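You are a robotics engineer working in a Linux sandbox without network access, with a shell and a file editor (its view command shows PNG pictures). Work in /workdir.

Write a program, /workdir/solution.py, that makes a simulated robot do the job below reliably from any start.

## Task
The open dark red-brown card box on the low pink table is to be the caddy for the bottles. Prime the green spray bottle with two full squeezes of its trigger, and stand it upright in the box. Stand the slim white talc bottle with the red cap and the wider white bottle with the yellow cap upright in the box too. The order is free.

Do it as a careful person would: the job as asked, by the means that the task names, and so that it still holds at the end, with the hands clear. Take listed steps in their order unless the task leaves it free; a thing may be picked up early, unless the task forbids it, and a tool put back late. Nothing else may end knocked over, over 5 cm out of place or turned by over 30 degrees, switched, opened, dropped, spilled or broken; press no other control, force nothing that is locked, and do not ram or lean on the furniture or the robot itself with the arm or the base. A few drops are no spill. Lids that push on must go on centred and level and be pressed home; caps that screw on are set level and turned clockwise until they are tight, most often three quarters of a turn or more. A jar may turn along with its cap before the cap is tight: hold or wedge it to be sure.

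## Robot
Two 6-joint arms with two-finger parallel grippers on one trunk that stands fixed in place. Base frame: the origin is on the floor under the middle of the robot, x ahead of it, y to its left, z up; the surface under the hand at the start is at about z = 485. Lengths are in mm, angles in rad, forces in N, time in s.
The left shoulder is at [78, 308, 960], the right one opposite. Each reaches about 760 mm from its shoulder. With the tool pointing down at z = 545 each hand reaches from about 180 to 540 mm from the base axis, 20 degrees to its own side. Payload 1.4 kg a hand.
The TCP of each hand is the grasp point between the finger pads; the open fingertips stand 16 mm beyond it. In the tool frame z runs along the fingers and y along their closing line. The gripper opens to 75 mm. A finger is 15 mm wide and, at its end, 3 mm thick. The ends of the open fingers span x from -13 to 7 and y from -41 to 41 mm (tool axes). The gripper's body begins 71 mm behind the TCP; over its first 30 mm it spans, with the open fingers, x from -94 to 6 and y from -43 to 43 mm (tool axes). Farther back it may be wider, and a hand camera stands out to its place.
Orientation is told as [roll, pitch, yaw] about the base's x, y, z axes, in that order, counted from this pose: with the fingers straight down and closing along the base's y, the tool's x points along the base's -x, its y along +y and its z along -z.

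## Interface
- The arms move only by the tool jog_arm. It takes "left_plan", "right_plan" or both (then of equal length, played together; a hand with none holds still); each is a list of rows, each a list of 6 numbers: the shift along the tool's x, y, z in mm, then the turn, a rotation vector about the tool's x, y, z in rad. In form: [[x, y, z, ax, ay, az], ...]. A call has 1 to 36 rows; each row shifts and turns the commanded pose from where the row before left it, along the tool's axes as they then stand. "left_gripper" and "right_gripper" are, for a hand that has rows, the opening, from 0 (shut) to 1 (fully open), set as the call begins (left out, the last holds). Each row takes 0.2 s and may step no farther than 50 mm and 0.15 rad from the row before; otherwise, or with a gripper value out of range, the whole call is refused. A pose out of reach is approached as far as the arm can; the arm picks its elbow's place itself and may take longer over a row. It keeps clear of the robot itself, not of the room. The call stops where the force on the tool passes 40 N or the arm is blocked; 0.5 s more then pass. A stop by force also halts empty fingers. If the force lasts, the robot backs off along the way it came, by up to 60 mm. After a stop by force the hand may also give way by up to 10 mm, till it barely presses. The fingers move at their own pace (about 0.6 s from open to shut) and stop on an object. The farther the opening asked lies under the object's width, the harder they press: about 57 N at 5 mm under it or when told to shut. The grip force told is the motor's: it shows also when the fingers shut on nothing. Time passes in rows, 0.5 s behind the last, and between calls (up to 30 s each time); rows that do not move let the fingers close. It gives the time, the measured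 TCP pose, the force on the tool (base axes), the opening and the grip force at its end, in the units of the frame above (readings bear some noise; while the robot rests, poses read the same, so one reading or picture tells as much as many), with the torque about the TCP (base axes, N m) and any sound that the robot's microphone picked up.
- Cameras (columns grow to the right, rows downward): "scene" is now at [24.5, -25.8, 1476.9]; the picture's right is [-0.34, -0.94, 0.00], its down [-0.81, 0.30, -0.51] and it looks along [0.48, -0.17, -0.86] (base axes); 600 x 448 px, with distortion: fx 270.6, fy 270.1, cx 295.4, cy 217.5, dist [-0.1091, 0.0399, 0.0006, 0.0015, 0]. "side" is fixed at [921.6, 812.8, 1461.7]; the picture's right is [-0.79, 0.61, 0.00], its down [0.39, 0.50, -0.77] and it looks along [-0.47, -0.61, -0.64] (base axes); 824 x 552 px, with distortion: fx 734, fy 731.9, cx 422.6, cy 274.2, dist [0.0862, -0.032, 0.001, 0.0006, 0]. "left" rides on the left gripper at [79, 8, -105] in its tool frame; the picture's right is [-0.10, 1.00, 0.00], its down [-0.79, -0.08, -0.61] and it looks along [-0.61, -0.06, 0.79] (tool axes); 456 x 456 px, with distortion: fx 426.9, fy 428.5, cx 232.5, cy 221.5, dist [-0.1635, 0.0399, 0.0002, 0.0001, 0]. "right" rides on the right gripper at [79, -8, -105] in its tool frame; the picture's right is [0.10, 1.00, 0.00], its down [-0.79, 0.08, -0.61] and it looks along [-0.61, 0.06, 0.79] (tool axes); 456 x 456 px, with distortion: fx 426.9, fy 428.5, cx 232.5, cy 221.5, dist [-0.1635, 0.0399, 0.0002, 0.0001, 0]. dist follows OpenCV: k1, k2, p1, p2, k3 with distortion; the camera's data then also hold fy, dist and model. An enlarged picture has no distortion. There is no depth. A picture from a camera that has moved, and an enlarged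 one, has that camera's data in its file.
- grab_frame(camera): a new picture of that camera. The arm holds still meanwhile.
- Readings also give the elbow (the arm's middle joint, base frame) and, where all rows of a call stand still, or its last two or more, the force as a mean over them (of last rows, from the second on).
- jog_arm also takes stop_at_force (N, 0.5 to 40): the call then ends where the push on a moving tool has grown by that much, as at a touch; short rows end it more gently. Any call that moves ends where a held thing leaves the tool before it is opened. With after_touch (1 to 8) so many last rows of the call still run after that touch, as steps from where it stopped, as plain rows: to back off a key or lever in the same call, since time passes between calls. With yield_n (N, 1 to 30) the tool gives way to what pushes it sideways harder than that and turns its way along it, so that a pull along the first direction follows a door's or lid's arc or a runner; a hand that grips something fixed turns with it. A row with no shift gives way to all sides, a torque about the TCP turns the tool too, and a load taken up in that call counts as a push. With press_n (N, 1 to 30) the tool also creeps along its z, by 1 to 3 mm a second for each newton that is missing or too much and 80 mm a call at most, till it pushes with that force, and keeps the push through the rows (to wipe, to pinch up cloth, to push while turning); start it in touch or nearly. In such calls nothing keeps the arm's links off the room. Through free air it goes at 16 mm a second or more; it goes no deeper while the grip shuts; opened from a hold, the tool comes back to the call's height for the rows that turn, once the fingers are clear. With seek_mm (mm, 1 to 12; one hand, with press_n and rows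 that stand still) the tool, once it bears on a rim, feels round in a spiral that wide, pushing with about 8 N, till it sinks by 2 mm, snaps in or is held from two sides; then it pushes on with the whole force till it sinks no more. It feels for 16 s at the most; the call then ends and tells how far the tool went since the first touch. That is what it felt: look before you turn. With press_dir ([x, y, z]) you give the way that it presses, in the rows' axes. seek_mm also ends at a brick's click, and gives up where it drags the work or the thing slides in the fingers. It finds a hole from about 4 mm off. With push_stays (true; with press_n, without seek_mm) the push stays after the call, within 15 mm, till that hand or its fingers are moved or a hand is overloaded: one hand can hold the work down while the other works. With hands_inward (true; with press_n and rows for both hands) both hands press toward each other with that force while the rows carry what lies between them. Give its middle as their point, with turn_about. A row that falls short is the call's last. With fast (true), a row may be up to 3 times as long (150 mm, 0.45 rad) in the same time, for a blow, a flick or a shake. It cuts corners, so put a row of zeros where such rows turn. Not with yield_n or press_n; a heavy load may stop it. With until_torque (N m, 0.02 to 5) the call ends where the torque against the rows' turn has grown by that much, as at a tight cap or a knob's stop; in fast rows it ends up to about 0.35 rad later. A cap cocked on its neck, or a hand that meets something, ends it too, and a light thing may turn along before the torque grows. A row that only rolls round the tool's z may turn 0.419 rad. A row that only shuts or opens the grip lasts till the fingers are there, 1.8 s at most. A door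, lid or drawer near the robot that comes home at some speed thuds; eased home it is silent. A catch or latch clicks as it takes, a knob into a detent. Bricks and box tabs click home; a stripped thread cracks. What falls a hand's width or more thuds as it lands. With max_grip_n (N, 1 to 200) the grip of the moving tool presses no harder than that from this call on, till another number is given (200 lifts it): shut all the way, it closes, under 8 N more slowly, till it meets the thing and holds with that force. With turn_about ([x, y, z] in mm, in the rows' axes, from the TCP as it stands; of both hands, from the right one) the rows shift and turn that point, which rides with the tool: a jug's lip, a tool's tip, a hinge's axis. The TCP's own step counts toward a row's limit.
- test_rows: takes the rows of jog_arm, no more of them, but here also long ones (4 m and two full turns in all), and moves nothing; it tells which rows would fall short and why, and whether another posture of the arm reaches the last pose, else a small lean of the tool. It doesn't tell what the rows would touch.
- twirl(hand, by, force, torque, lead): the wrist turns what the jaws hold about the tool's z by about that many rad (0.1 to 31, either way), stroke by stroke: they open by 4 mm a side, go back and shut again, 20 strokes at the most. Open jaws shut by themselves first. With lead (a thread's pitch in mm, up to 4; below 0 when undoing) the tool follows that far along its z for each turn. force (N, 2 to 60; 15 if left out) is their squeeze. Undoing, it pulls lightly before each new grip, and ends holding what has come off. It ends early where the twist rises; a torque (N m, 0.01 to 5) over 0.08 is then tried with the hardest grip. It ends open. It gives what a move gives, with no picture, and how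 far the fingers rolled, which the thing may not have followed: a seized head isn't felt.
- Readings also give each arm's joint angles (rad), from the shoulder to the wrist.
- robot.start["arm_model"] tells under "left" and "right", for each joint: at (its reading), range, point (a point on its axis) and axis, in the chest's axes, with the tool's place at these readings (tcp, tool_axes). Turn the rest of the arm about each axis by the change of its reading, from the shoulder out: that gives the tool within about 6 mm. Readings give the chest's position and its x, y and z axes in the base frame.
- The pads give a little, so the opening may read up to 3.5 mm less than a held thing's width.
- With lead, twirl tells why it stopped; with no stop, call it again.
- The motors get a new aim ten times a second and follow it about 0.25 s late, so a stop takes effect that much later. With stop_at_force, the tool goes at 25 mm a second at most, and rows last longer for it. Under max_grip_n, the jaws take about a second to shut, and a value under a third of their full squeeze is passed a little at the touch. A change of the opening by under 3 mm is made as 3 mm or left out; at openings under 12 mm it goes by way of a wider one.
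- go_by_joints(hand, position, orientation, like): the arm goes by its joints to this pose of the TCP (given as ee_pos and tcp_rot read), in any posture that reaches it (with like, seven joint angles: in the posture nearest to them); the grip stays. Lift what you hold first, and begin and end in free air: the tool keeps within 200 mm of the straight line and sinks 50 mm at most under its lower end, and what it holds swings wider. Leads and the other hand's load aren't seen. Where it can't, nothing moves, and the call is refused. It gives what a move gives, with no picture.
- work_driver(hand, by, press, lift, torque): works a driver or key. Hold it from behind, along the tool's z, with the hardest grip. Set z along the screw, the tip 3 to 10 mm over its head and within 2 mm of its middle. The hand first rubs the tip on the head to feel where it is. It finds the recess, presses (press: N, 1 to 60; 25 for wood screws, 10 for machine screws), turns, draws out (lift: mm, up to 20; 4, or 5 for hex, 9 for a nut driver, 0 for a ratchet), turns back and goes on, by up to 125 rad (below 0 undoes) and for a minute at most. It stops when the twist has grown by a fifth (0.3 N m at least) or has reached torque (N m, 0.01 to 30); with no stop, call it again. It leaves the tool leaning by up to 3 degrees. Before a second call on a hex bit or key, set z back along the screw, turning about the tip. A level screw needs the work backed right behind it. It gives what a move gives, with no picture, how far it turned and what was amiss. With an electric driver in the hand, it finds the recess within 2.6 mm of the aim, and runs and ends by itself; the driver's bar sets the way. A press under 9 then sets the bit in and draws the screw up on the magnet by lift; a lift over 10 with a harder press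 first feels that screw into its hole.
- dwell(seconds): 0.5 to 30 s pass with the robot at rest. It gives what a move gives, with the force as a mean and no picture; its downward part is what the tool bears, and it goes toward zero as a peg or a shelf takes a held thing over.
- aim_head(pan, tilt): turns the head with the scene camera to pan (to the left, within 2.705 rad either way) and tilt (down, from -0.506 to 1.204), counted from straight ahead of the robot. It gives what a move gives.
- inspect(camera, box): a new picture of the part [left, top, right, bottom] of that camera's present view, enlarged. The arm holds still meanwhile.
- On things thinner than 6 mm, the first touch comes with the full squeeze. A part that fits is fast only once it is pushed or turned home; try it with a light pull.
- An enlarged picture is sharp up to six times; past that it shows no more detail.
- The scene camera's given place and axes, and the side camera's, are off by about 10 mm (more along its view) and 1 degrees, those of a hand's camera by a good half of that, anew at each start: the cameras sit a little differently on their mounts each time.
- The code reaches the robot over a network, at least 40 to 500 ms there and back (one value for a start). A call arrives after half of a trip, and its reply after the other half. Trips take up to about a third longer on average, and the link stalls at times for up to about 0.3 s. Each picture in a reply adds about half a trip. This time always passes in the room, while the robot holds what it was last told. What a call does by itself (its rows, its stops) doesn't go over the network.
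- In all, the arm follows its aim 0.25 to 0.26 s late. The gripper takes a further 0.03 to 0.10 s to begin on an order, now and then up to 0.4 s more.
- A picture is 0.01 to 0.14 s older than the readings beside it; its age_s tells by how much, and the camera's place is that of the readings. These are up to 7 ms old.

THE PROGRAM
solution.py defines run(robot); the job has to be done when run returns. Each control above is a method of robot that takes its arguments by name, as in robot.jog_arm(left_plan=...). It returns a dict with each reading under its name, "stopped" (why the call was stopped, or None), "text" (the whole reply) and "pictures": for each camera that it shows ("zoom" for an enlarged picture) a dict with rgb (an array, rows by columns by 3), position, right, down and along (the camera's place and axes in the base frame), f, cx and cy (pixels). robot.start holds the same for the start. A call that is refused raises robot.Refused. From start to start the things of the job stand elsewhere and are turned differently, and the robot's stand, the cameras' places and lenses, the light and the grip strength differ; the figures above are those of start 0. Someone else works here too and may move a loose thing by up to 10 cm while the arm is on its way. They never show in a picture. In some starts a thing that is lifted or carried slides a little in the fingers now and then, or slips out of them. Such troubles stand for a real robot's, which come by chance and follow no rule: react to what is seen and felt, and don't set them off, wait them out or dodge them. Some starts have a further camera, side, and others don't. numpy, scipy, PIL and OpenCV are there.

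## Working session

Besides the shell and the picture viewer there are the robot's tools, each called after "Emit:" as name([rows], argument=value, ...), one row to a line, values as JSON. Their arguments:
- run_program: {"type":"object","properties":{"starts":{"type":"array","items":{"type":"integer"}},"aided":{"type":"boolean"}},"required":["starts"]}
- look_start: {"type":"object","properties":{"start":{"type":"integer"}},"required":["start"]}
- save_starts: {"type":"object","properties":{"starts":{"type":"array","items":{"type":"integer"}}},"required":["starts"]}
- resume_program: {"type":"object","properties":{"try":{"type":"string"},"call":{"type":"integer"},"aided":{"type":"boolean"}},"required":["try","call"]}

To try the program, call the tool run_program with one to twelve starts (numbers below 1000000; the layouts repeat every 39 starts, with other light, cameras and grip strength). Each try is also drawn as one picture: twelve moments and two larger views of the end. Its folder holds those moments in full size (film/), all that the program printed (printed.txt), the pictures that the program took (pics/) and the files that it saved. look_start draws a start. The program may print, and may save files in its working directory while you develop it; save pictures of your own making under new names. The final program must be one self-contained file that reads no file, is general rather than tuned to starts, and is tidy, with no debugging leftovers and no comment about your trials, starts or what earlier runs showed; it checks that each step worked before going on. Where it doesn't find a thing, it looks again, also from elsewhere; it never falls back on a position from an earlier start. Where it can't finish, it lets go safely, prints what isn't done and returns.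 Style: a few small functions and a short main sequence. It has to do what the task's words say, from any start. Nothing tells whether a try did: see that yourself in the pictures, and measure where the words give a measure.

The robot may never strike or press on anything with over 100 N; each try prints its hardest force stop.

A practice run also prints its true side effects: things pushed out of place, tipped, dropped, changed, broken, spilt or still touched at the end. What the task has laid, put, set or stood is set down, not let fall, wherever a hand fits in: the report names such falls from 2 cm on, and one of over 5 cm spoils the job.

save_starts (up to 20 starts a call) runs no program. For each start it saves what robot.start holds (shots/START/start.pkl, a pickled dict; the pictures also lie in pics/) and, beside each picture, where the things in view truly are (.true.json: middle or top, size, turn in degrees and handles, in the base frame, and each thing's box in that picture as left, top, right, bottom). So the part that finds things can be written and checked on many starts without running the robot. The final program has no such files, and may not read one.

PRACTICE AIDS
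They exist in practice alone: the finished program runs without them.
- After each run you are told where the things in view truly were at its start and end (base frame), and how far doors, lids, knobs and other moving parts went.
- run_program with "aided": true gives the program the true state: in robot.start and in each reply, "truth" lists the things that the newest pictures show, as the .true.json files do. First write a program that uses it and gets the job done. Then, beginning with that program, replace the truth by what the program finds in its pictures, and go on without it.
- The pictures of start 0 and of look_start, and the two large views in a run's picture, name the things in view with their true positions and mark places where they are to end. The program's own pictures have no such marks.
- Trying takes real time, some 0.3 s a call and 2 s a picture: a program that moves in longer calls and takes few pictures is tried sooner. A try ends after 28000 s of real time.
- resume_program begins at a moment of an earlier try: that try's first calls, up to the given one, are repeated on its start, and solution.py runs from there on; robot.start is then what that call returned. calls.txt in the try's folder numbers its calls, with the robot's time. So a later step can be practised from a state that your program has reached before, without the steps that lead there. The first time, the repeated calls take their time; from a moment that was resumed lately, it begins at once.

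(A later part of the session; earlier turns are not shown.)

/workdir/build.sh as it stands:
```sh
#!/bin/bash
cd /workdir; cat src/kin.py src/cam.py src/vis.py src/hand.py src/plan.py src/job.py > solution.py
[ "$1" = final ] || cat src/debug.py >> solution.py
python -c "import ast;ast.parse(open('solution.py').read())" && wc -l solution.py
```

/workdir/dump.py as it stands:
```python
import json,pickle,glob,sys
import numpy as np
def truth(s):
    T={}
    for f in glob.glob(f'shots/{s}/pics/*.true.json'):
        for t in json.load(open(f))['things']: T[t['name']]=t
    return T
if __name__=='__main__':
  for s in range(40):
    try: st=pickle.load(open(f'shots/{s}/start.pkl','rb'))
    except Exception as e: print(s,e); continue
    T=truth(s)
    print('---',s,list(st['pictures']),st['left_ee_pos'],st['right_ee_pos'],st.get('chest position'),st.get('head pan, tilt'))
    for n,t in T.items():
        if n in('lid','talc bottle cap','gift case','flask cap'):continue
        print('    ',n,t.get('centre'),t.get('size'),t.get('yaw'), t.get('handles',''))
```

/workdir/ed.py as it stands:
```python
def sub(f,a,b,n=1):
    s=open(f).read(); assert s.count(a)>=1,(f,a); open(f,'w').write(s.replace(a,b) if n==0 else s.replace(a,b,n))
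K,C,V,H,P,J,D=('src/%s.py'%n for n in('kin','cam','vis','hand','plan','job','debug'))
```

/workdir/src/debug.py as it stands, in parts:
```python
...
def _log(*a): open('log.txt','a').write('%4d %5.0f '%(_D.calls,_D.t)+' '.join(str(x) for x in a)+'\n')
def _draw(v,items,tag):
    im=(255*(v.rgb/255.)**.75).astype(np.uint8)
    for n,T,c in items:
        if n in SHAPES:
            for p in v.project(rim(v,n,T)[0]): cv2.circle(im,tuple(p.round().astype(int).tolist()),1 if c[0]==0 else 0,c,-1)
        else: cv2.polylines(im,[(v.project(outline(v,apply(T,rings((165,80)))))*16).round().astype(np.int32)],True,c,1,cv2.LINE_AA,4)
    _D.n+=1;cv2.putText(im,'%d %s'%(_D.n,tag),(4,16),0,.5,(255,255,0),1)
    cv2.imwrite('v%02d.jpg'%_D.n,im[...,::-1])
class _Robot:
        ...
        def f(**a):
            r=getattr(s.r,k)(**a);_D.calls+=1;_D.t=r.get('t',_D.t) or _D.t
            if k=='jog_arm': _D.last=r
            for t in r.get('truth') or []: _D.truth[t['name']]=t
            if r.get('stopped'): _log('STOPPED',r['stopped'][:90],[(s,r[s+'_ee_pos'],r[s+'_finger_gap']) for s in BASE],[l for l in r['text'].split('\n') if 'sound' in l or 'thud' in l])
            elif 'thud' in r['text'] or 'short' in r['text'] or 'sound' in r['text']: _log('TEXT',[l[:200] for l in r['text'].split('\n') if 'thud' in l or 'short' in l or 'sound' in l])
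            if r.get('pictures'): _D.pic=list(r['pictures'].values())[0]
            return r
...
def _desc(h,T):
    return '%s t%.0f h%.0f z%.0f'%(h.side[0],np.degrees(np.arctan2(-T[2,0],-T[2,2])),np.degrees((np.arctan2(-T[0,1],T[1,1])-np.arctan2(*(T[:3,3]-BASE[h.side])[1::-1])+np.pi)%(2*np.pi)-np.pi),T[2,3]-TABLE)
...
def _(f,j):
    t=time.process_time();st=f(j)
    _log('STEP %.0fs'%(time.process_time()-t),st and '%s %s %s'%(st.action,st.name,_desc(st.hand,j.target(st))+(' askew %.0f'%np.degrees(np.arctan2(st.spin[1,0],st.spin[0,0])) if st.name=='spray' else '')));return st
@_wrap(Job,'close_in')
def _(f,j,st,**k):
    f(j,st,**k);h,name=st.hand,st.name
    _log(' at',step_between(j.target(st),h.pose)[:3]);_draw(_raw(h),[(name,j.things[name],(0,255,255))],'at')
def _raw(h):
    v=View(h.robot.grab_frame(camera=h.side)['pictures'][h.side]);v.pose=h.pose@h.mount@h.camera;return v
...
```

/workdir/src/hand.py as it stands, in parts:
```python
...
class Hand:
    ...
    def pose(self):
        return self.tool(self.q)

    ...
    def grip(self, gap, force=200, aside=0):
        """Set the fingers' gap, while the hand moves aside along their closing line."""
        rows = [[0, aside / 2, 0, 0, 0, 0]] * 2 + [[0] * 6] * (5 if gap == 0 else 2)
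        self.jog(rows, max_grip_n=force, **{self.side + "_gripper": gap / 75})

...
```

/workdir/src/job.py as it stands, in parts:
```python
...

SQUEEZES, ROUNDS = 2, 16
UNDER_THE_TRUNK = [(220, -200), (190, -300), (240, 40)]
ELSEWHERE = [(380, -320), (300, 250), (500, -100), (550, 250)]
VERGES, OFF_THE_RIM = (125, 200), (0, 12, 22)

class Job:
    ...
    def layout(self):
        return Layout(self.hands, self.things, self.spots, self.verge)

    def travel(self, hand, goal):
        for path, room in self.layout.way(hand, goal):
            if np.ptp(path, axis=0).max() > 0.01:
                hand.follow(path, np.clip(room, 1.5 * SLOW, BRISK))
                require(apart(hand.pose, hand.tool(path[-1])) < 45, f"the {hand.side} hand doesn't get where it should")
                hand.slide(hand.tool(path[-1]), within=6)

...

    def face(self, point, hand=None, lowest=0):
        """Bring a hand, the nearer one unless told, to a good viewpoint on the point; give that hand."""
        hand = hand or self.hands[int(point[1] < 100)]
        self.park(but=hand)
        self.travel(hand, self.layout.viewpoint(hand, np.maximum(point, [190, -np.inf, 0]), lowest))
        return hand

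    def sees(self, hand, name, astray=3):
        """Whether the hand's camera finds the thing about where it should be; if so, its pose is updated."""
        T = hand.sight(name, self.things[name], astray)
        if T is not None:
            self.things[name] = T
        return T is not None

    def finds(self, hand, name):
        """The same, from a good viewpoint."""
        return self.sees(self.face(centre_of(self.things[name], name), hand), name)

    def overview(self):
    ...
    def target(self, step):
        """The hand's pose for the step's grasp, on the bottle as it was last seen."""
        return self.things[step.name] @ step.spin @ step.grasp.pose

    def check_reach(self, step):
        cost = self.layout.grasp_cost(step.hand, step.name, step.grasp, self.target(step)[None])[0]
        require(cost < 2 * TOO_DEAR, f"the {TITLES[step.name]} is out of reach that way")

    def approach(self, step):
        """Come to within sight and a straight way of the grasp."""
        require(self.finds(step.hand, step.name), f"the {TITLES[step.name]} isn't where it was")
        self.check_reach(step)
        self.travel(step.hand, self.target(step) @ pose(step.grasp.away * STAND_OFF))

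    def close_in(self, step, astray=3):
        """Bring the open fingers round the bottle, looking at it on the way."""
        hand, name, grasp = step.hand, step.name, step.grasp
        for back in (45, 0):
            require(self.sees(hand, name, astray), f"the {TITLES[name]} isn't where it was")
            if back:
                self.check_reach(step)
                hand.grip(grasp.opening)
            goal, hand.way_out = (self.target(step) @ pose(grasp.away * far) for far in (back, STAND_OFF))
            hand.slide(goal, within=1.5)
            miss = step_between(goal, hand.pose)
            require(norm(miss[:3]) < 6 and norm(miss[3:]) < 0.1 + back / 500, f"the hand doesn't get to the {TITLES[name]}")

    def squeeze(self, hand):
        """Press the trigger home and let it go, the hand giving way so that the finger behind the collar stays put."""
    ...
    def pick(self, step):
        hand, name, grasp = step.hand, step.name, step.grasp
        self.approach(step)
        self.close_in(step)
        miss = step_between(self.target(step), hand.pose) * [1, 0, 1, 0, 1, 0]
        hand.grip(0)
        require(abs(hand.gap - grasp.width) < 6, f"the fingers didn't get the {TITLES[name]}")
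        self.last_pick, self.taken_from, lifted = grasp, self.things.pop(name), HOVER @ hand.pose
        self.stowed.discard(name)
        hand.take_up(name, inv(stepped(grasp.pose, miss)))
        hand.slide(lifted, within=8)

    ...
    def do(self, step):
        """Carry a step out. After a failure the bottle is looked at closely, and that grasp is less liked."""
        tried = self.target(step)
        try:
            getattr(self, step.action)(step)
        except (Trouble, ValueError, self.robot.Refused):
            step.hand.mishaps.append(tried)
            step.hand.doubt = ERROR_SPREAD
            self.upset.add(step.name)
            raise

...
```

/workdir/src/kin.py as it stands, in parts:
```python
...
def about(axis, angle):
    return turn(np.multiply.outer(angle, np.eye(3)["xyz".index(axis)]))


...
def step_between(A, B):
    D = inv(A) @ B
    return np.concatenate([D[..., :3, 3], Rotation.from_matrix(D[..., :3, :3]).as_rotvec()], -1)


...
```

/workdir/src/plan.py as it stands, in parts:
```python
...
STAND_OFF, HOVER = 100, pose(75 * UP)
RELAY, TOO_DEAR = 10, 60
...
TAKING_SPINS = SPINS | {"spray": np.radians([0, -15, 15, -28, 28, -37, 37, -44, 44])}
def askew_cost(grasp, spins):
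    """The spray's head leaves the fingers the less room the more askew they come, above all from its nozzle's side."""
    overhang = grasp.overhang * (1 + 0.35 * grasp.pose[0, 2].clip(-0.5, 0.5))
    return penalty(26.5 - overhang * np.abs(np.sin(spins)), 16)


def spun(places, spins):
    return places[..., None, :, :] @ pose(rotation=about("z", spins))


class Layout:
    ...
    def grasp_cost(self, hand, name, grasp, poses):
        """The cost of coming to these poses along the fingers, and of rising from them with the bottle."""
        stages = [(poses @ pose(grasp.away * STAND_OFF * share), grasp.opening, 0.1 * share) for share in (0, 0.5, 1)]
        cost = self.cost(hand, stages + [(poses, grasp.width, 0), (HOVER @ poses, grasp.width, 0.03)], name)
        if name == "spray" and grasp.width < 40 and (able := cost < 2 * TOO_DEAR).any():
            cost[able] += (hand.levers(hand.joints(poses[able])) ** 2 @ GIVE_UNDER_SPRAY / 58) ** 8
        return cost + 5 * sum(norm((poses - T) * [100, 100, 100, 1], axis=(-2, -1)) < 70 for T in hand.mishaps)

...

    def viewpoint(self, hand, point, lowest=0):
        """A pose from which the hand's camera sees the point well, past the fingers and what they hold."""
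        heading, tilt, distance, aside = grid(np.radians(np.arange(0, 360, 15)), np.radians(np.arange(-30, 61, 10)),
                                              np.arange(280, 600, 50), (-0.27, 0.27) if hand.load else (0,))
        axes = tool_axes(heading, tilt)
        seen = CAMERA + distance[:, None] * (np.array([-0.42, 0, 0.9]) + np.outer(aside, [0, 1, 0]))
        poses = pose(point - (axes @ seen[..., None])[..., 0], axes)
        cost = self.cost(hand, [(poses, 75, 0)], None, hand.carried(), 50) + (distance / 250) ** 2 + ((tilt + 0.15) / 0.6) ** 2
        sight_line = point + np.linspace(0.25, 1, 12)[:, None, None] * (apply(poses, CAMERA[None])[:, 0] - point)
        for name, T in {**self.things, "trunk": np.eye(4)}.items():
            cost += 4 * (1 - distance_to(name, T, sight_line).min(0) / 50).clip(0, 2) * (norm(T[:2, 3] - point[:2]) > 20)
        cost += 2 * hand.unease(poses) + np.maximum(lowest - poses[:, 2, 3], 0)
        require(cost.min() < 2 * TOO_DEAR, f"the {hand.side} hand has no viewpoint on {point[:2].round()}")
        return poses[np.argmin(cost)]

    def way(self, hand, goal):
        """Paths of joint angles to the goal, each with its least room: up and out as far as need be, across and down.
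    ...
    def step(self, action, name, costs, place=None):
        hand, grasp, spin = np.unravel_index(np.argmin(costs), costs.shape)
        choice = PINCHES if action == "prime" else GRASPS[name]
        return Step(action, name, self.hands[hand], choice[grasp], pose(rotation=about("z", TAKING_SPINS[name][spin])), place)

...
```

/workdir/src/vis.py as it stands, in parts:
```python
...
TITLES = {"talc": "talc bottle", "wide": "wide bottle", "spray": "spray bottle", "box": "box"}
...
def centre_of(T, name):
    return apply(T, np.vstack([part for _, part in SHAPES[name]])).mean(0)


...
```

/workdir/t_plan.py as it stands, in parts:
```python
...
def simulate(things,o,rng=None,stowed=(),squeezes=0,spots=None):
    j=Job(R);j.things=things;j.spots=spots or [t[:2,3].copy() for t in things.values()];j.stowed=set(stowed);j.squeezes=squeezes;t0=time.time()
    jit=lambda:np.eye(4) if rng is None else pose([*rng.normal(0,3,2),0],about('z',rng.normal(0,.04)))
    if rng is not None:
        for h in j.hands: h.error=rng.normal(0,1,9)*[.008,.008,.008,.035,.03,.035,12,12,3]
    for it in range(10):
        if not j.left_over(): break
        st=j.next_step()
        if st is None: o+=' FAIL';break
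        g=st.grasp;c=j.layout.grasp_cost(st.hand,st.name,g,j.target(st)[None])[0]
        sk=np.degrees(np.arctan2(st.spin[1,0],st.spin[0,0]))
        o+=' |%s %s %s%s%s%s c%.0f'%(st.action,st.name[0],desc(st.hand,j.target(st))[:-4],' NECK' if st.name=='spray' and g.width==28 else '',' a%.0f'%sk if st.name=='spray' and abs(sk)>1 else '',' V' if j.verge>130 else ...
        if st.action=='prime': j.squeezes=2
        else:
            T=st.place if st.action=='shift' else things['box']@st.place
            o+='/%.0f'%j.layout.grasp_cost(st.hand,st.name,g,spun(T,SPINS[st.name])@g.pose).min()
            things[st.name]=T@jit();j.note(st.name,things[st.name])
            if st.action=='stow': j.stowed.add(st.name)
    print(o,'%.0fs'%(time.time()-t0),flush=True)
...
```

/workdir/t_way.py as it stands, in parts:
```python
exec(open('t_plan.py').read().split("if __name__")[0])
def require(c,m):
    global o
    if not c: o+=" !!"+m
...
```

View /workdir/pics/z.png

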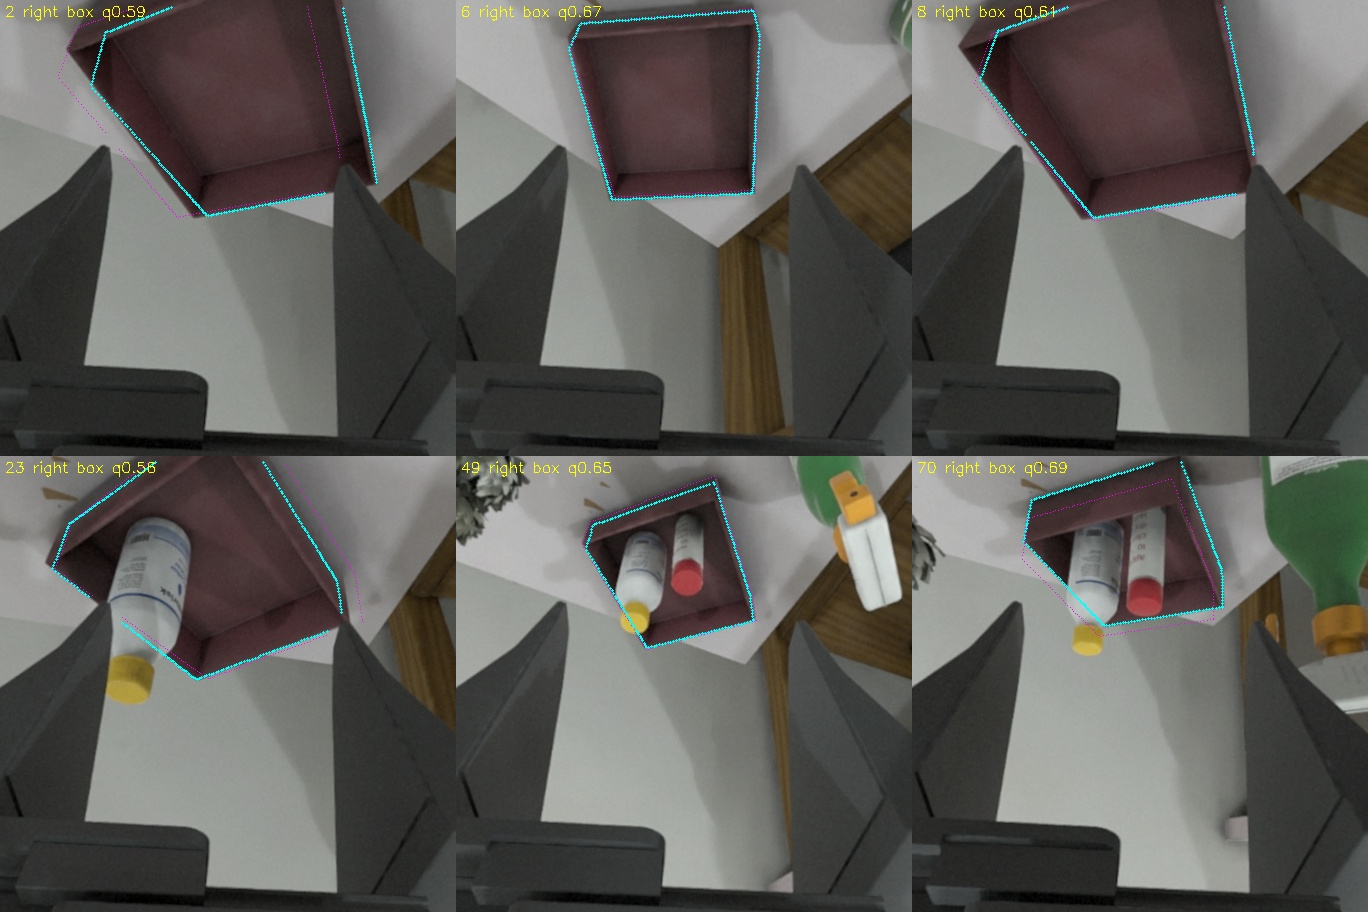

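```bash
cd /workdir; rm -rf old/src_033; cp -r src old/src_033; python - <<'E'
from ed import *
sub(P,'''    def viewpoint(self, hand, point, lowest=0):
''','''    def viewpoint(self, hand, point, lowest, nearest):
''')
sub(P,"np.arange(280, 600, 50), (-0.27","np.arange(nearest, 600, 50), (-0.27")
sub(P,"return cost + 5 * sum(norm((poses - T) * [100, 100, 100, 1], axis=(-2, -1)) < 70 for T in hand.mishaps)",
      "return cost + 6 * sum(norm((poses - T) * [100, 100, 100, 1], axis=(-2, -1)) < 70 for T in hand.mishaps) ** 2")
sub(P,"choice[grasp], pose(rotation=about(\"z\", TAKING_SPINS[name][spin])), place)","choice[grasp], TAKING_SPINS[name][spin], place)")
sub(J,"SQUEEZES, ROUNDS = 2, 16","SQUEEZES, ROUNDS = 2, 20")
sub(J,"VERGES, OFF_THE_RIM = (125, 200), (0, 12, 22)","VERGES, OFF_THE_RIM, EASINGS = (125, 200), (0, 12, 22), np.radians([0, -3, 3, -6, 6])")
sub(J,"def face(self, point, hand=None, lowest=0):","def face(self, point, hand=None, lowest=0, nearest=280):")
sub(J,"[190, -np.inf, 0]), lowest))","[190, -np.inf, 0]), lowest, nearest))")
sub(J,'''        """The same, from a good viewpoint."""
        return self.sees(self.face(centre_of(self.things[name], name), hand), name)
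''','''        """The same, from a good viewpoint; an empty hand keeps far enough from the box to see all of it."""
        nearest = 400 if name == "box" and not (hand and hand.load) else 280
        return self.sees(self.face(centre_of(self.things[name], name), hand, nearest=nearest), name)
''')
sub(J,'''        """The hand's pose for the step's grasp, on the bottle as it was last seen."""
        return self.things[step.name] @ step.spin @ step.grasp.pose

    def check_reach(self, step):
        cost = self.layout.grasp_cost(step.hand, step.name, step.grasp, self.target(step)[None])[0]
        require(cost < 2 * TOO_DEAR, f"the {TITLES[step.name]} is out of reach that way")
''','''        """The hand's pose for the step's grasp on the bottle as last seen, turned a little if the arm needs that."""
        hand, name, grasp, spins = step.hand, step.name, step.grasp, step.spin + EASINGS
        targets = spun(self.things[name], spins) @ grasp.pose
        costs = self.layout.grasp_cost(hand, name, grasp, targets)
        best = np.argmin(costs + askew_cost(grasp, spins) + (EASINGS / 0.015) ** 2)
        require(costs[best] < 2 * TOO_DEAR, f"the {TITLES[name]} is out of reach that way")
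        return targets[best]
''')
sub(J,'''        self.check_reach(step)
        self.travel(step.hand, self.target''','''        self.travel(step.hand, self.target''')
sub(J,'''        """Bring the open fingers round the bottle, looking at it on the way."""
        hand, name, grasp = step.hand, step.name, step.grasp
        for back in (45, 0):
            require(self.sees(hand, name, astray), f"the {TITLES[name]} isn't where it was")
            if back:
                self.check_reach(step)
                hand.grip(grasp.opening)
            goal, hand.way_out = (self.target(step) @ pose(grasp.away * far) for far in (back, STAND_OFF))
''','''        """Bring the open fingers round the bottle, looking at it on the way; give the pose aimed at."""
        hand, name, grasp = step.hand, step.name, step.grasp
        for back in (45, 0):
            require(self.sees(hand, name, astray), f"the {TITLES[name]} isn't where it was")
            target = self.target(step)
            goal, hand.way_out = (target @ pose(grasp.away * far) for far in (back, STAND_OFF))
            if back:
                hand.grip(grasp.opening)
''')
sub(J,'''f"the hand doesn't get to the {TITLES[name]}")
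''','''f"the hand doesn't get to the {TITLES[name]}")
        return target
''')
sub(J,'''        self.close_in(step)
        miss = step_between(self.target(step), hand.pose) * [1, 0, 1, 0, 1, 0]
''','''        miss = step_between(self.close_in(step), hand.pose) * [1, 0, 1, 0, 1, 0]
''')
sub(J,"        tried = self.target(step)\n","        tried = spun(self.things[step.name], [step.spin])[0] @ step.grasp.pose\n")
sub(D,"_desc(st.hand,j.target(st))+(' askew %.0f'%np.degrees(np.arctan2(st.spin[1,0],st.spin[0,0]))","_desc(st.hand,spun(j.things[st.name],[st.spin])[0]@st.grasp.pose)+(' askew %.0f'%np.degrees(st.spin)")
sub(D,'''    f(j,st,**k);h,name=st.hand,st.name
    _log(' at',step_between(j.target(st),h.pose)[:3]);_draw(_raw(h),[(name,j.things[name],(0,255,255))],'at')''','''    T=f(j,st,**k);h,name=st.hand,st.name
    _log(' at',step_between(T,h.pose)[:3],'ease %.0f'%np.degrees(norm(step_between(spun(j.things[name],[st.spin])[0]@st.grasp.pose,T)[3:])));_draw(_raw(h),[(name,j.things[name],(0,255,255))],'at');return T''')
sub('t_plan.py',"sk=np.degrees(np.arctan2(st.spin[1,0],st.spin[0,0]))","sk=np.degrees(st.spin)")
E
grep -n "check_reach\|\.spin" src/*.py | cut -c1-140
```

```text
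src/debug.py:82:    _log('STEP %.0fs'%(time.process_time()-t),st and '%s %s %s'%(st.action,st.name,_desc(st.hand,spun(j.things[st.name],[st.
src/debug.py:86:    _log(' at',step_between(T,h.pose)[:3],'ease %.0f'%np.degrees(norm(step_between(spun(j.things[name],[st.spin])[0]@st.gras
src/job.py:132:        hand, name, grasp, spins = step.hand, step.name, step.grasp, step.spin + EASINGS
src/job.py:240:        tried = spun(self.things[step.name], [step.spin])[0] @ step.grasp.pose
```

```bash
cd /workdir; export OMP_NUM_THREADS=1; python - <<'E'
from ed import *
sub(J,"        tried = spun(self.things[step.name], [step.spin])[0] @ step.grasp.pose\n","        tried = self.target(step)\n")
E
./build.sh; timeout 500 python t_plan.py "[0,23,34]"
```

```text
1380 solution.py
 0 |stow w r t-0 h-34 c0/1 |stow t r t15 h72 c1/1 |prime s r t78 h38  c1 |stow s r t-15 h114  a-15 c1/1 9s
23 |stow w r t-0 h10 c0/1 |stow t r t15 h95 c1/1 |prime s l t-63 h-110  c4 |stow s r t50 h60  a-28 c1/1 9s
34 |stow w r t30 h0  c0/2 |stow t r t30 h-90 c1/2 |prime s l t78 h22  c2 |stow s r t60 h26  a-28 c4/1 32s
```

Emit:
run_program(starts=[303,329,335,346,342,313,318,322,325,338,340,349], aided=false)

```text
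start 303: the program ran to its end; ended at 538 s after 282 calls; force stops 0; side effects: none; picture: runs/034_start303/film.png
truly, at the start (base frame, mm): water spray bottle trigger middle [521.0, 95.0, 665.0], turned to -0.0 degrees (shut 0.0, open 20.0); water spray bottle middle [545.0, 76.0, 597.0], turned -39.0 degrees; gift case top [615.0, -157.0, 489.0], turned 87.0 degrees; talc bottle middle [283.0, 31.0, 538.0], turned -105.0 degrees; micellar water bottle middle [394.0, -28.0, 551.0], turned -146.0 degrees; white silk posy middle [363.0, -237.0, 597.0], turned 45.0 degrees; flask cap middle [175.0, -190.0, 703.0], turned 45.0 degrees; small vase middle [368.0, -240.0, 533.0], turned 45.0 degrees; lid middle [394.0, -28.0, 612.0], turned -146.0 degrees; vacuum flask middle [175.0, -190.0, 596.0], turned 45.0 degrees; talc bottle cap middle [283.0, 31.0, 585.0], turned -105.0 degrees; bubble tissue box middle [209.0, -410.0, 533.0], turned 42.0 degrees; keepsake box middle [615.0, -157.0, 510.0], turned 87.0 degrees
truly, at the end (base frame, mm): water spray bottle trigger middle [616.0, -164.0, 669.0], turned to -0.0 degrees (shut 0.0, open 20.0); water spray bottle middle [639.0, -145.0, 601.0], turned 41.0 degrees; gift case top [615.0, -157.0, 489.0], turned 87.0 degrees; talc bottle middle [582.0, -115.0, 542.0], turned 89.0 degrees; micellar water bottle middle [575.0, -187.0, 555.0], turned 162.0 degrees; white silk posy middle [363.0, -237.0, 597.0], turned 45.0 degrees; flask cap middle [175.0, -190.0, 703.0], turned 45.0 degrees; bubble tissue box middle [209.0, -410.0, 533.0], turned 42.0 degrees; small vase middle [368.0, -240.0, 533.0], turned 45.0 degrees; vacuum flask middle [175.0, -190.0, 596.0], turned 45.0 degrees
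truly, parts that move: water spray bottle trigger turns from 0 (shut) to 20 (open) degrees: -0 at the start, -0 to 20 on the way, -0 at the end
Trouble: the left arm was stopped: stopped in row 8 (left hand): the held thing left the tool; the commanded pose is now the measured one

start 329: the program ran to its end; ended at 543 s after 225 calls; force stops 0; side effects: none; picture: runs/034_start329/film.png
truly, at the start (base frame, mm): water spray bottle trigger middle [624.0, 86.0, 665.0], turned to -0.0 degrees (shut 0.0, open 20.0); water spray bottle middle [634.0, 57.0, 597.0], turned -71.0 degrees; gift case top [679.0, -151.0, 489.0], turned -43.0 degrees; talc bottle middle [438.0, -49.0, 538.0], turned 55.0 degrees; micellar water bottle middle [400.0, 18.0, 551.0], turned -42.0 degrees; flask cap middle [231.0, -231.0, 703.0], turned 45.0 degrees; white silk posy middle [419.0, -279.0, 597.0], turned 45.0 degrees; talc bottle cap middle [438.0, -49.0, 585.0], turned 55.0 degrees; lid middle [400.0, 18.0, 612.0], turned -42.0 degrees; vacuum flask middle [231.0, -231.0, 596.0], turned 45.0 degrees; small vase middle [423.0, -282.0, 533.0], turned 45.0 degrees; bubble tissue box middle [265.0, -452.0, 533.0], turned 42.0 degrees; keepsake box middle [679.0, -151.0, 510.0], turned -43.0 degrees
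truly, at the end (base frame, mm): water spray bottle trigger middle [735.0, -124.0, 669.0], turned to -0.0 degrees (shut 0.0, open 20.0); water spray bottle middle [706.0, -115.0, 601.0], turned 162.0 degrees; gift case top [680.0, -151.0, 489.0], turned -43.0 degrees; talc bottle middle [630.0, -153.0, 542.0], turned 79.0 degrees; micellar water bottle middle [688.0, -207.0, 555.0], turned -132.0 degrees; flask cap middle [231.0, -231.0, 703.0], turned 45.0 degrees; white silk posy middle [419.0, -279.0, 597.0], turned 45.0 degrees; bubble tissue box middle [265.0, -452.0, 533.0], turned 42.0 degrees; vacuum flask middle [231.0, -231.0, 596.0], turned 45.0 degrees; small vase middle [423.0, -282.0, 533.0], turned 45.0 degrees
truly, parts that move: water spray bottle trigger turns from 0 (shut) to 20 (open) degrees: -0 at the start, -0 to 20 on the way, -0 at the end; desk lamp switch slides from 0 (shut) to 2 (open) mm: -0 at the start, -0 to -0 on the way, -0 at the end
Trouble: the talc bottle isn't where it was

start 335: the program ran to its end; ended at 532 s after 284 calls; force stops 2, the hardest at 40 N; side effects: none; picture: runs/034_start335/film.png
truly, at the start (base frame, mm): water spray bottle trigger middle [405.0, 165.0, 665.0], turned to -0.0 degrees (shut 0.0, open 20.0); water spray bottle middle [428.0, 144.0, 597.0], turned -43.0 degrees; gift case top [529.0, -280.0, 489.0], turned -87.0 degrees; talc bottle middle [301.0, -125.0, 538.0], turned 140.0 degrees; micellar water bottle middle [309.0, -12.0, 551.0], turned -141.0 degrees; lid middle [309.0, -12.0, 612.0], turned -141.0 degrees; white silk posy middle [263.0, -337.0, 597.0], turned 45.0 degrees; talc bottle cap middle [301.0, -125.0, 585.0], turned 140.0 degrees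; flask cap middle [75.0, -290.0, 703.0], turned 45.0 degrees; small vase middle [267.0, -341.0, 533.0], turned 45.0 degrees; keepsake box middle [529.0, -280.0, 510.0], turned -87.0 degrees; vacuum flask middle [75.0, -290.0, 596.0], turned 45.0 degrees
truly, at the end (base frame, mm): water spray bottle trigger middle [514.0, -312.0, 669.0], turned to -0.0 degrees (shut 0.0, open 20.0); water spray bottle middle [542.0, -299.0, 601.0], turned 25.0 degrees; gift case top [529.0, -280.0, 489.0], turned -87.0 degrees; talc bottle middle [484.0, -328.0, 542.0], turned -54.0 degrees; micellar water bottle middle [489.0, -250.0, 555.0], turned 171.0 degrees; white silk posy middle [263.0, -337.0, 597.0], turned 45.0 degrees; talc bottle cap middle [484.0, -328.0, 589.0], turned -54.0 degrees; lid middle [489.0, -250.0, 616.0], turned 171.0 degrees; flask cap middle [75.0, -290.0, 703.0], turned 45.0 degrees; small vase middle [267.0, -341.0, 533.0], turned 45.0 degrees
truly, parts that move: water spray bottle trigger turns from 0 (shut) to 20 (open) degrees: -0 at the start, -0 to 20 on the way, -0 at the end
Trouble: the left arm was stopped: stopped in row 2 (left hand): the force on the tool passed its limit at 40 N (the readings are from after the stop); the commanded pose is now the measured one
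Trouble: the left arm was stopped: stopped in row 2 (left hand): the force on the tool passed its limit at 40 N (the readings are from after the stop); the commanded pose is now the measured one
Trouble: the spray bottle is out of reach that way

start 346: the program ran to its end; ended at 522 s after 277 calls; force stops 0; side effects: none; picture: runs/034_start346/film.png
truly, at the start (base frame, mm): water spray bottle trigger middle [602.0, 56.0, 665.0], turned to -0.0 degrees (shut 0.0, open 20.0); water spray bottle middle [602.0, 87.0, 597.0], turned 90.0 degrees; gift case top [626.0, -200.0, 489.0], turned 169.0 degrees; talc bottle middle [305.0, -113.0, 538.0], turned -72.0 degrees; micellar water bottle middle [376.0, 58.0, 551.0], turned -51.0 degrees; white silk posy middle [405.0, -266.0, 597.0], turned 45.0 degrees; flask cap middle [217.0, -219.0, 703.0], turned 45.0 degrees; talc bottle cap middle [305.0, -113.0, 585.0], turned -72.0 degrees; vacuum flask middle [217.0, -219.0, 596.0], turned 45.0 degrees; small vase middle [409.0, -269.0, 533.0], turned 45.0 degrees; lid middle [376.0, 58.0, 612.0], turned -51.0 degrees; keepsake box middle [626.0, -200.0, 510.0], turned 169.0 degrees; bubble tissue box middle [251.0, -439.0, 533.0], turned 42.0 degrees
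truly, at the end (base frame, mm): water spray bottle trigger middle [604.0, -198.0, 669.0], turned to -0.0 degrees (shut 0.0, open 20.0); water spray bottle middle [630.0, -214.0, 601.0], turned -32.0 degrees; gift case top [627.0, -200.0, 489.0], turned 169.0 degrees; talc bottle middle [575.0, -245.0, 542.0], turned -81.0 degrees; micellar water bottle middle [607.0, -153.0, 555.0], turned -102.0 degrees; white silk posy middle [405.0, -266.0, 597.0], turned 45.0 degrees; flask cap middle [217.0, -219.0, 703.0], turned 45.0 degrees; bubble tissue box middle [251.0, -439.0, 533.0], turned 42.0 degrees; vacuum flask middle [217.0, -219.0, 596.0], turned 45.0 degrees; small vase middle [409.0, -269.0, 533.0], turned 45.0 degrees; talc bottle cap middle [575.0, -245.0, 589.0], turned -81.0 degrees
truly, parts that move: water spray bottle trigger turns from 0 (shut) to 20 (open) degrees: -0 at the start, -0 to 20 on the way, -0 at the end
Trouble: the spray bottle is out of reach that way

start 342: the program ran to its end; ended at 441 s after 240 calls; force stops 0; side effects: none; picture: runs/034_start342/film.png
truly, at the start (base frame, mm): water spray bottle trigger middle [521.0, 95.0, 665.0], turned to -0.0 degrees (shut 0.0, open 20.0); water spray bottle middle [545.0, 76.0, 597.0], turned -39.0 degrees; gift case top [615.0, -157.0, 489.0], turned 87.0 degrees; talc bottle middle [283.0, 31.0, 538.0], turned -105.0 degrees; micellar water bottle middle [394.0, -28.0, 551.0], turned -146.0 degrees; white silk posy middle [363.0, -237.0, 597.0], turned 45.0 degrees; small vase middle [368.0, -240.0, 533.0], turned 45.0 degrees; lid middle [394.0, -28.0, 612.0], turned -146.0 degrees; talc bottle cap middle [283.0, 31.0, 585.0], turned -105.0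 degrees; flask cap middle [175.0, -190.0, 703.0], turned 45.0 degrees; keepsake box middle [615.0, -157.0, 510.0], turned 87.0 degrees; bubble tissue box middle [209.0, -410.0, 533.0], turned 42.0 degrees
truly, at the end (base frame, mm): water spray bottle trigger middle [598.0, -126.0, 669.0], turned to -0.0 degrees (shut 0.0, open 20.0); water spray bottle middle [628.0, -128.0, 601.0], turned -4.0 degrees; gift case top [615.0, -157.0, 489.0], turned 87.0 degrees; talc bottle middle [576.0, -114.0, 542.0], turned 82.0 degrees; micellar water bottle middle [577.0, -187.0, 555.0], turned 166.0 degrees; white silk posy middle [363.0, -237.0, 597.0], turned 45.0 degrees; flask cap middle [175.0, -190.0, 703.0], turned 45.0 degrees; bubble tissue box middle [209.0, -410.0, 533.0], turned 42.0 degrees; small vase middle [368.0, -240.0, 533.0], turned 45.0 degrees
truly, parts that move: water spray bottle trigger turns from 0 (shut) to 20 (open) degrees: -0 at the start, -0 to 20 on the way, -0 at the end

start 313: the program ran to its end; ended at 441 s after 236 calls; force stops 0; side effects: none; picture: runs/034_start313/film.png
truly, at the start (base frame, mm): water spray bottle trigger middle [407.0, 110.0, 665.0], turned to -0.0 degrees (shut 0.0, open 20.0); water spray bottle middle [378.0, 101.0, 597.0], turned -161.0 degrees; gift case top [620.0, 24.0, 489.0], turned 179.0 degrees; talc bottle middle [284.0, -153.0, 538.0], turned 104.0 degrees; micellar water bottle middle [369.0, -155.0, 551.0], turned -122.0 degrees; lid middle [369.0, -155.0, 612.0], turned -122.0 degrees; flask cap middle [358.0, -330.0, 703.0], turned 90.0 degrees; white silk posy middle [525.0, -231.0, 597.0], turned 90.0 degrees; talc bottle cap middle [284.0, -153.0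, 585.0], turned 104.0 degrees; vacuum flask middle [358.0, -330.0, 596.0], turned 90.0 degrees; small vase middle [530.0, -230.0, 533.0], turned 90.0 degrees; keepsake box middle [620.0, 24.0, 510.0], turned 179.0 degrees; bubble tissue box middle [538.0, -462.0, 533.0], turned 87.0 degrees
truly, at the end (base frame, mm): water spray bottle trigger middle [677.0, 39.0, 669.0], turned to -0.0 degrees (shut 0.0, open 20.0); water spray bottle middle [648.0, 27.0, 601.0], turned -157.0 degrees; gift case top [620.0, 24.0, 489.0], turned 179.0 degrees; talc bottle middle [582.0, -28.0, 542.0], turned 161.0 degrees; micellar water bottle middle [593.0, 67.0, 555.0], turned -114.0 degrees; flask cap middle [358.0, -330.0, 703.0], turned 90.0 degrees; vacuum flask middle [358.0, -330.0, 596.0], turned 90.0 degrees; soft handbag middle [531.0, 700.0, 823.0]; white silk posy middle [525.0, -231.0, 597.0], turned 90.0 degrees; pink shoulder strap middle [612.0, 698.0, 782.0]; bubble tissue box middle [538.0, -462.0, 533.0], turned 87.0 degrees
truly, parts that move: water spray bottle trigger turns from 0 (shut) to 20 (open) degrees: -0 at the start, -0 to 20 on the way, -0 at the end

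start 318: the program ran to its end; ended at 417 s after 232 calls; force stops 0; side effects: none; picture: runs/034_start318/film.png
truly, at the start (base frame, mm): water spray bottle trigger middle [437.0, -64.0, 665.0], turned to -0.0 degrees (shut 0.0, open 20.0); water spray bottle middle [456.0, -40.0, 597.0], turned 51.0 degrees; gift case top [609.0, -217.0, 489.0], turned -131.0 degrees; talc bottle middle [266.0, -171.0, 538.0], turned -113.0 degrees; micellar water bottle middle [337.0, -84.0, 551.0], turned 163.0 degrees; white silk posy middle [303.0, -369.0, 597.0], turned 45.0 degrees; lid middle [337.0, -84.0, 612.0], turned 163.0 degrees; talc bottle cap middle [266.0, -171.0, 585.0], turned -113.0 degrees; small vase middle [307.0, -372.0, 533.0], turned 45.0 degrees; vacuum flask middle [114.0, -321.0, 596.0], turned 45.0 degrees; keepsake box middle [609.0, -217.0, 510.0], turned -131.0 degrees; bubble tissue box middle [148.0, -542.0, 533.0], turned 42.0 degrees
truly, at the end (base frame, mm): water spray bottle trigger middle [595.0, -254.0, 669.0], turned to -0.0 degrees (shut 0.0, open 20.0); water spray bottle middle [622.0, -241.0, 601.0], turned 25.0 degrees; gift case top [610.0, -216.0, 489.0], turned -131.0 degrees; talc bottle middle [549.0, -216.0, 542.0], turned 85.0 degrees; micellar water bottle middle [600.0, -167.0, 555.0], turned -147.0 degrees; white silk posy middle [303.0, -369.0, 597.0], turned 45.0 degrees; small vase middle [307.0, -372.0, 533.0], turned 45.0 degrees; vacuum flask middle [114.0, -321.0, 596.0], turned 45.0 degrees; talc bottle cap middle [549.0, -216.0, 589.0], turned 85.0 degrees
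truly, parts that move: water spray bottle trigger turns from 0 (shut) to 20 (open) degrees: -0 at the start, -0 to 20 on the way, -0 at the end
Trouble: the right arm was stopped: stopped in row 9 (right hand): the held thing left the tool; the commanded pose is now the measured one

start 322: the program ran to its end; ended at 373 s after 198 calls; force stops 0; side effects: none; picture: runs/034_start322/film.png
truly, at the start (base frame, mm): water spray bottle trigger middle [629.0, 131.0, 665.0], turned to -0.0 degrees (shut 0.0, open 20.0); water spray bottle middle [621.0, 161.0, 597.0], turned 105.0 degrees; gift case top [600.0, -23.0, 489.0], turned -44.0 degrees; talc bottle middle [450.0, -44.0, 538.0], turned 118.0 degrees; micellar water bottle middle [433.0, 110.0, 551.0], turned -178.0 degrees; flask cap middle [287.0, -149.0, 703.0], turned 45.0 degrees; lid middle [433.0, 110.0, 612.0], turned -178.0 degrees; white silk posy middle [475.0, -196.0, 597.0], turned 45.0 degrees; vacuum flask middle [287.0, -149.0, 596.0], turned 45.0 degrees; talc bottle cap middle [450.0, -44.0, 585.0], turned 118.0 degrees; small vase middle [479.0, -200.0, 533.0], turned 45.0 degrees; bubble tissue box middle [321.0, -369.0, 533.0], turned 42.0 degrees; keepsake box middle [600.0, -23.0, 510.0], turned -44.0 degrees
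truly, at the end (base frame, mm): water spray bottle trigger middle [589.0, -88.0, 669.0], turned to -0.0 degrees (shut 0.0, open 20.0); water spray bottle middle [603.0, -61.0, 601.0], turned 63.0 degrees; gift case top [600.0, -23.0, 489.0], turned -44.0 degrees; talc bottle middle [545.0, -33.0, 542.0], turned 105.0 degrees; micellar water bottle middle [608.0, 29.0, 555.0], turned 119.0 degrees; flask cap middle [287.0, -149.0, 703.0], turned 45.0 degrees; bubble tissue box middle [321.0, -369.0, 533.0], turned 42.0 degrees; white silk posy middle [475.0, -196.0, 597.0], turned 45.0 degrees; vacuum flask middle [287.0, -149.0, 596.0], turned 45.0 degrees
truly, parts that move: water spray bottle trigger turns from 0 (shut) to 20 (open) degrees: -0 at the start, -0 to 20 on the way, -0 at the end

start 325: the program ran to its end; ended at 418 s after 233 calls; force stops 0; side effects: none; picture: runs/034_start325/film.png
truly, at the start (base frame, mm): water spray bottle trigger middle [600.0, 97.0, 665.0], turned to -0.0 degrees (shut 0.0, open 20.0); water spray bottle middle [572.0, 86.0, 597.0], turned -159.0 degrees; gift case top [631.0, -93.0, 489.0], turned 68.0 degrees; talc bottle middle [276.0, -2.0, 538.0], turned -134.0 degrees; micellar water bottle middle [306.0, 74.0, 551.0], turned -62.0 degrees; white silk posy middle [314.0, -244.0, 597.0], turned 45.0 degrees; flask cap middle [126.0, -197.0, 703.0], turned 45.0 degrees; small vase middle [318.0, -248.0, 533.0], turned 45.0 degrees; talc bottle cap middle [276.0, -2.0, 585.0], turned -134.0 degrees; lid middle [306.0, 74.0, 612.0], turned -62.0 degrees; vacuum flask middle [126.0, -197.0, 596.0], turned 45.0 degrees; keepsake box middle [631.0, -93.0, 510.0], turned 68.0 degrees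; bubble tissue box middle [160.0, -417.0, 533.0], turned 42.0 degrees
truly, at the end (base frame, mm): water spray bottle trigger middle [699.0, -78.0, 669.0], turned to -0.0 degrees (shut 0.0, open 20.0); water spray bottle middle [668.0, -78.0, 601.0], turned -179.0 degrees; gift case top [632.0, -93.0, 489.0], turned 68.0 degrees; talc bottle middle [611.0, -33.0, 542.0], turned 97.0 degrees; micellar water bottle middle [591.0, -106.0, 555.0], turned -156.0 degrees; white silk posy middle [314.0, -244.0, 597.0], turned 45.0 degrees; flask cap middle [126.0, -197.0, 703.0], turned 45.0 degrees; bubble tissue box middle [160.0, -417.0, 533.0], turned 42.0 degrees; small vase middle [318.0, -248.0, 533.0], turned 45.0 degrees
truly, parts that move: water spray bottle trigger turns from 0 (shut) to 20 (open) degrees: -0 at the start, -0 to 20 on the way, -0 at the end; desk lamp switch slides from 0 (shut) to 2 (open) mm: -0 at the start, -0 to -0 on the way, -0 at the end

start 338: the program ran to its end; ended at 564 s after 288 calls; force stops 0; side effects: none; picture: runs/034_start338/film.png
truly, at the start (base frame, mm): water spray bottle trigger middle [523.0, 230.0, 665.0], turned to -0.0 degrees (shut 0.0, open 20.0); water spray bottle middle [533.0, 259.0, 597.0], turned 71.0 degrees; gift case top [675.0, 33.0, 489.0], turned -124.0 degrees; talc bottle middle [334.0, -24.0, 538.0], turned -157.0 degrees; micellar water bottle middle [409.0, 54.0, 551.0], turned -153.0 degrees; white silk posy middle [413.0, -187.0, 597.0], turned 45.0 degrees; talc bottle cap middle [334.0, -24.0, 585.0], turned -157.0 degrees; flask cap middle [225.0, -140.0, 703.0], turned 45.0 degrees; lid middle [409.0, 54.0, 612.0], turned -153.0 degrees; vacuum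 flask middle [225.0, -140.0, 596.0], turned 45.0 degrees; small vase middle [417.0, -191.0, 533.0], turned 45.0 degrees; bubble tissue box middle [259.0, -361.0, 533.0], turned 42.0 degrees; keepsake box middle [675.0, 33.0, 510.0], turned -124.0 degrees
truly, at the end (base frame, mm): water spray bottle trigger middle [681.0, 62.0, 669.0], turned to -0.0 degrees (shut 0.0, open 20.0); water spray bottle middle [706.0, 45.0, 601.0], turned -35.0 degrees; gift case top [675.0, 33.0, 489.0], turned -124.0 degrees; talc bottle middle [669.0, 94.0, 542.0], turned -88.0 degrees; micellar water bottle middle [629.0, 25.0, 555.0], turned -105.0 degrees; white silk posy middle [413.0, -187.0, 597.0], turned 45.0 degrees; flask cap middle [225.0, -140.0, 703.0], turned 45.0 degrees; bubble tissue box middle [259.0, -361.0, 533.0], turned 42.0 degrees
truly, parts that move: water spray bottle trigger turns from 0 (shut) to 20 (open) degrees: -0 at the start, -0 to 20 on the way, -0 at the end; desk lamp switch slides from 0 (shut) to 2 (open) mm: -0 at the start, -0 to -0 on the way, -0 at the end
Trouble: the left arm was stopped: stopped in row 7 (left hand): the held thing left the tool; the commanded pose is now the measured one

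start 340: the program ran to its end; ended at 525 s after 244 calls; force stops 0; side effects: none; picture: runs/034_start340/film.png
truly, at the start (base frame, mm): water spray bottle trigger middle [558.0, 237.0, 665.0], turned to -0.0 degrees (shut 0.0, open 20.0); water spray bottle middle [582.0, 218.0, 597.0], turned -38.0 degrees; gift case top [644.0, 18.0, 489.0], turned 97.0 degrees; talc bottle middle [284.0, -67.0, 538.0], turned 56.0 degrees; micellar water bottle middle [366.0, 34.0, 551.0], turned 24.0 degrees; flask cap middle [230.0, -206.0, 703.0], turned 45.0 degrees; white silk posy middle [418.0, -253.0, 597.0], turned 45.0 degrees; talc bottle cap middle [284.0, -67.0, 585.0], turned 56.0 degrees; lid middle [366.0, 34.0, 612.0], turned 24.0 degrees; vacuum flask middle [230.0, -206.0, 596.0], turned 45.0 degrees; small vase middle [422.0, -257.0, 533.0], turned 45.0 degrees; keepsake box middle [644.0, 18.0, 510.0], turned 97.0 degrees; bubble tissue box middle [264.0, -426.0, 533.0], turned 42.0 degrees
truly, at the end (base frame, mm): water spray bottle trigger middle [638.0, 42.0, 669.0], turned to -0.0 degrees (shut 0.0, open 20.0); water spray bottle middle [662.0, 23.0, 601.0], turned -38.0 degrees; gift case top [644.0, 17.0, 489.0], turned 97.0 degrees; talc bottle middle [595.0, 52.0, 542.0], turned 143.0 degrees; micellar water bottle middle [611.0, -26.0, 555.0], turned 95.0 degrees; flask cap middle [230.0, -206.0, 703.0], turned 45.0 degrees; white silk posy middle [418.0, -253.0, 597.0], turned 45.0 degrees; bubble tissue box middle [264.0, -426.0, 533.0], turned 42.0 degrees; vacuum flask middle [230.0, -206.0, 596.0], turned 45.0 degrees; small vase middle [422.0, -257.0, 533.0], turned 45.0 degrees
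truly, parts that move: water spray bottle trigger turns from 0 (shut) to 20 (open) degrees: -0 at the start, -0 to 20 on the way, -0 at the end

start 349: the program ran to its end; ended at 670 s after 338 calls; force stops 0; side effects: none; picture: runs/034_start349/film.png
truly, at the start (base frame, mm): water spray bottle trigger middle [489.0, 170.0, 665.0], turned to -0.0 degrees (shut 0.0, open 20.0); water spray bottle middle [519.0, 162.0, 597.0], turned -14.0 degrees; gift case top [658.0, -104.0, 489.0], turned -9.0 degrees; talc bottle middle [332.0, 25.0, 538.0], turned 142.0 degrees; micellar water bottle middle [401.0, 105.0, 551.0], turned 45.0 degrees; white silk posy middle [431.0, -170.0, 597.0], turned 45.0 degrees; flask cap middle [243.0, -122.0, 703.0], turned 45.0 degrees; lid middle [401.0, 105.0, 612.0], turned 45.0 degrees; small vase middle [435.0, -173.0, 533.0], turned 45.0 degrees; vacuum flask middle [243.0, -122.0, 596.0], turned 45.0 degrees; talc bottle cap middle [332.0, 25.0, 585.0], turned 142.0 degrees; bubble tissue box middle [276.0, -343.0, 533.0], turned 42.0 degrees; keepsake box middle [658.0, -104.0, 510.0], turned -9.0 degrees
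truly, at the end (base frame, mm): water spray bottle trigger middle [656.0, -91.0, 669.0], turned to -0.0 degrees (shut 0.0, open 20.0); water spray bottle middle [682.0, -106.0, 601.0], turned -30.0 degrees; gift case top [659.0, -104.0, 489.0], turned -9.0 degrees; talc bottle middle [639.0, -49.0, 542.0], turned 163.0 degrees; micellar water bottle middle [626.0, -137.0, 555.0], turned -34.0 degrees; flask cap middle [243.0, -122.0, 703.0], turned 45.0 degrees; white silk posy middle [431.0, -170.0, 597.0], turned 45.0 degrees; bubble tissue box middle [276.0, -343.0, 533.0], turned 42.0 degrees
truly, parts that move: water spray bottle trigger turns from 0 (shut) to 20 (open) degrees: -0 at the start, -0 to 20 on the way, -0 at the end
```

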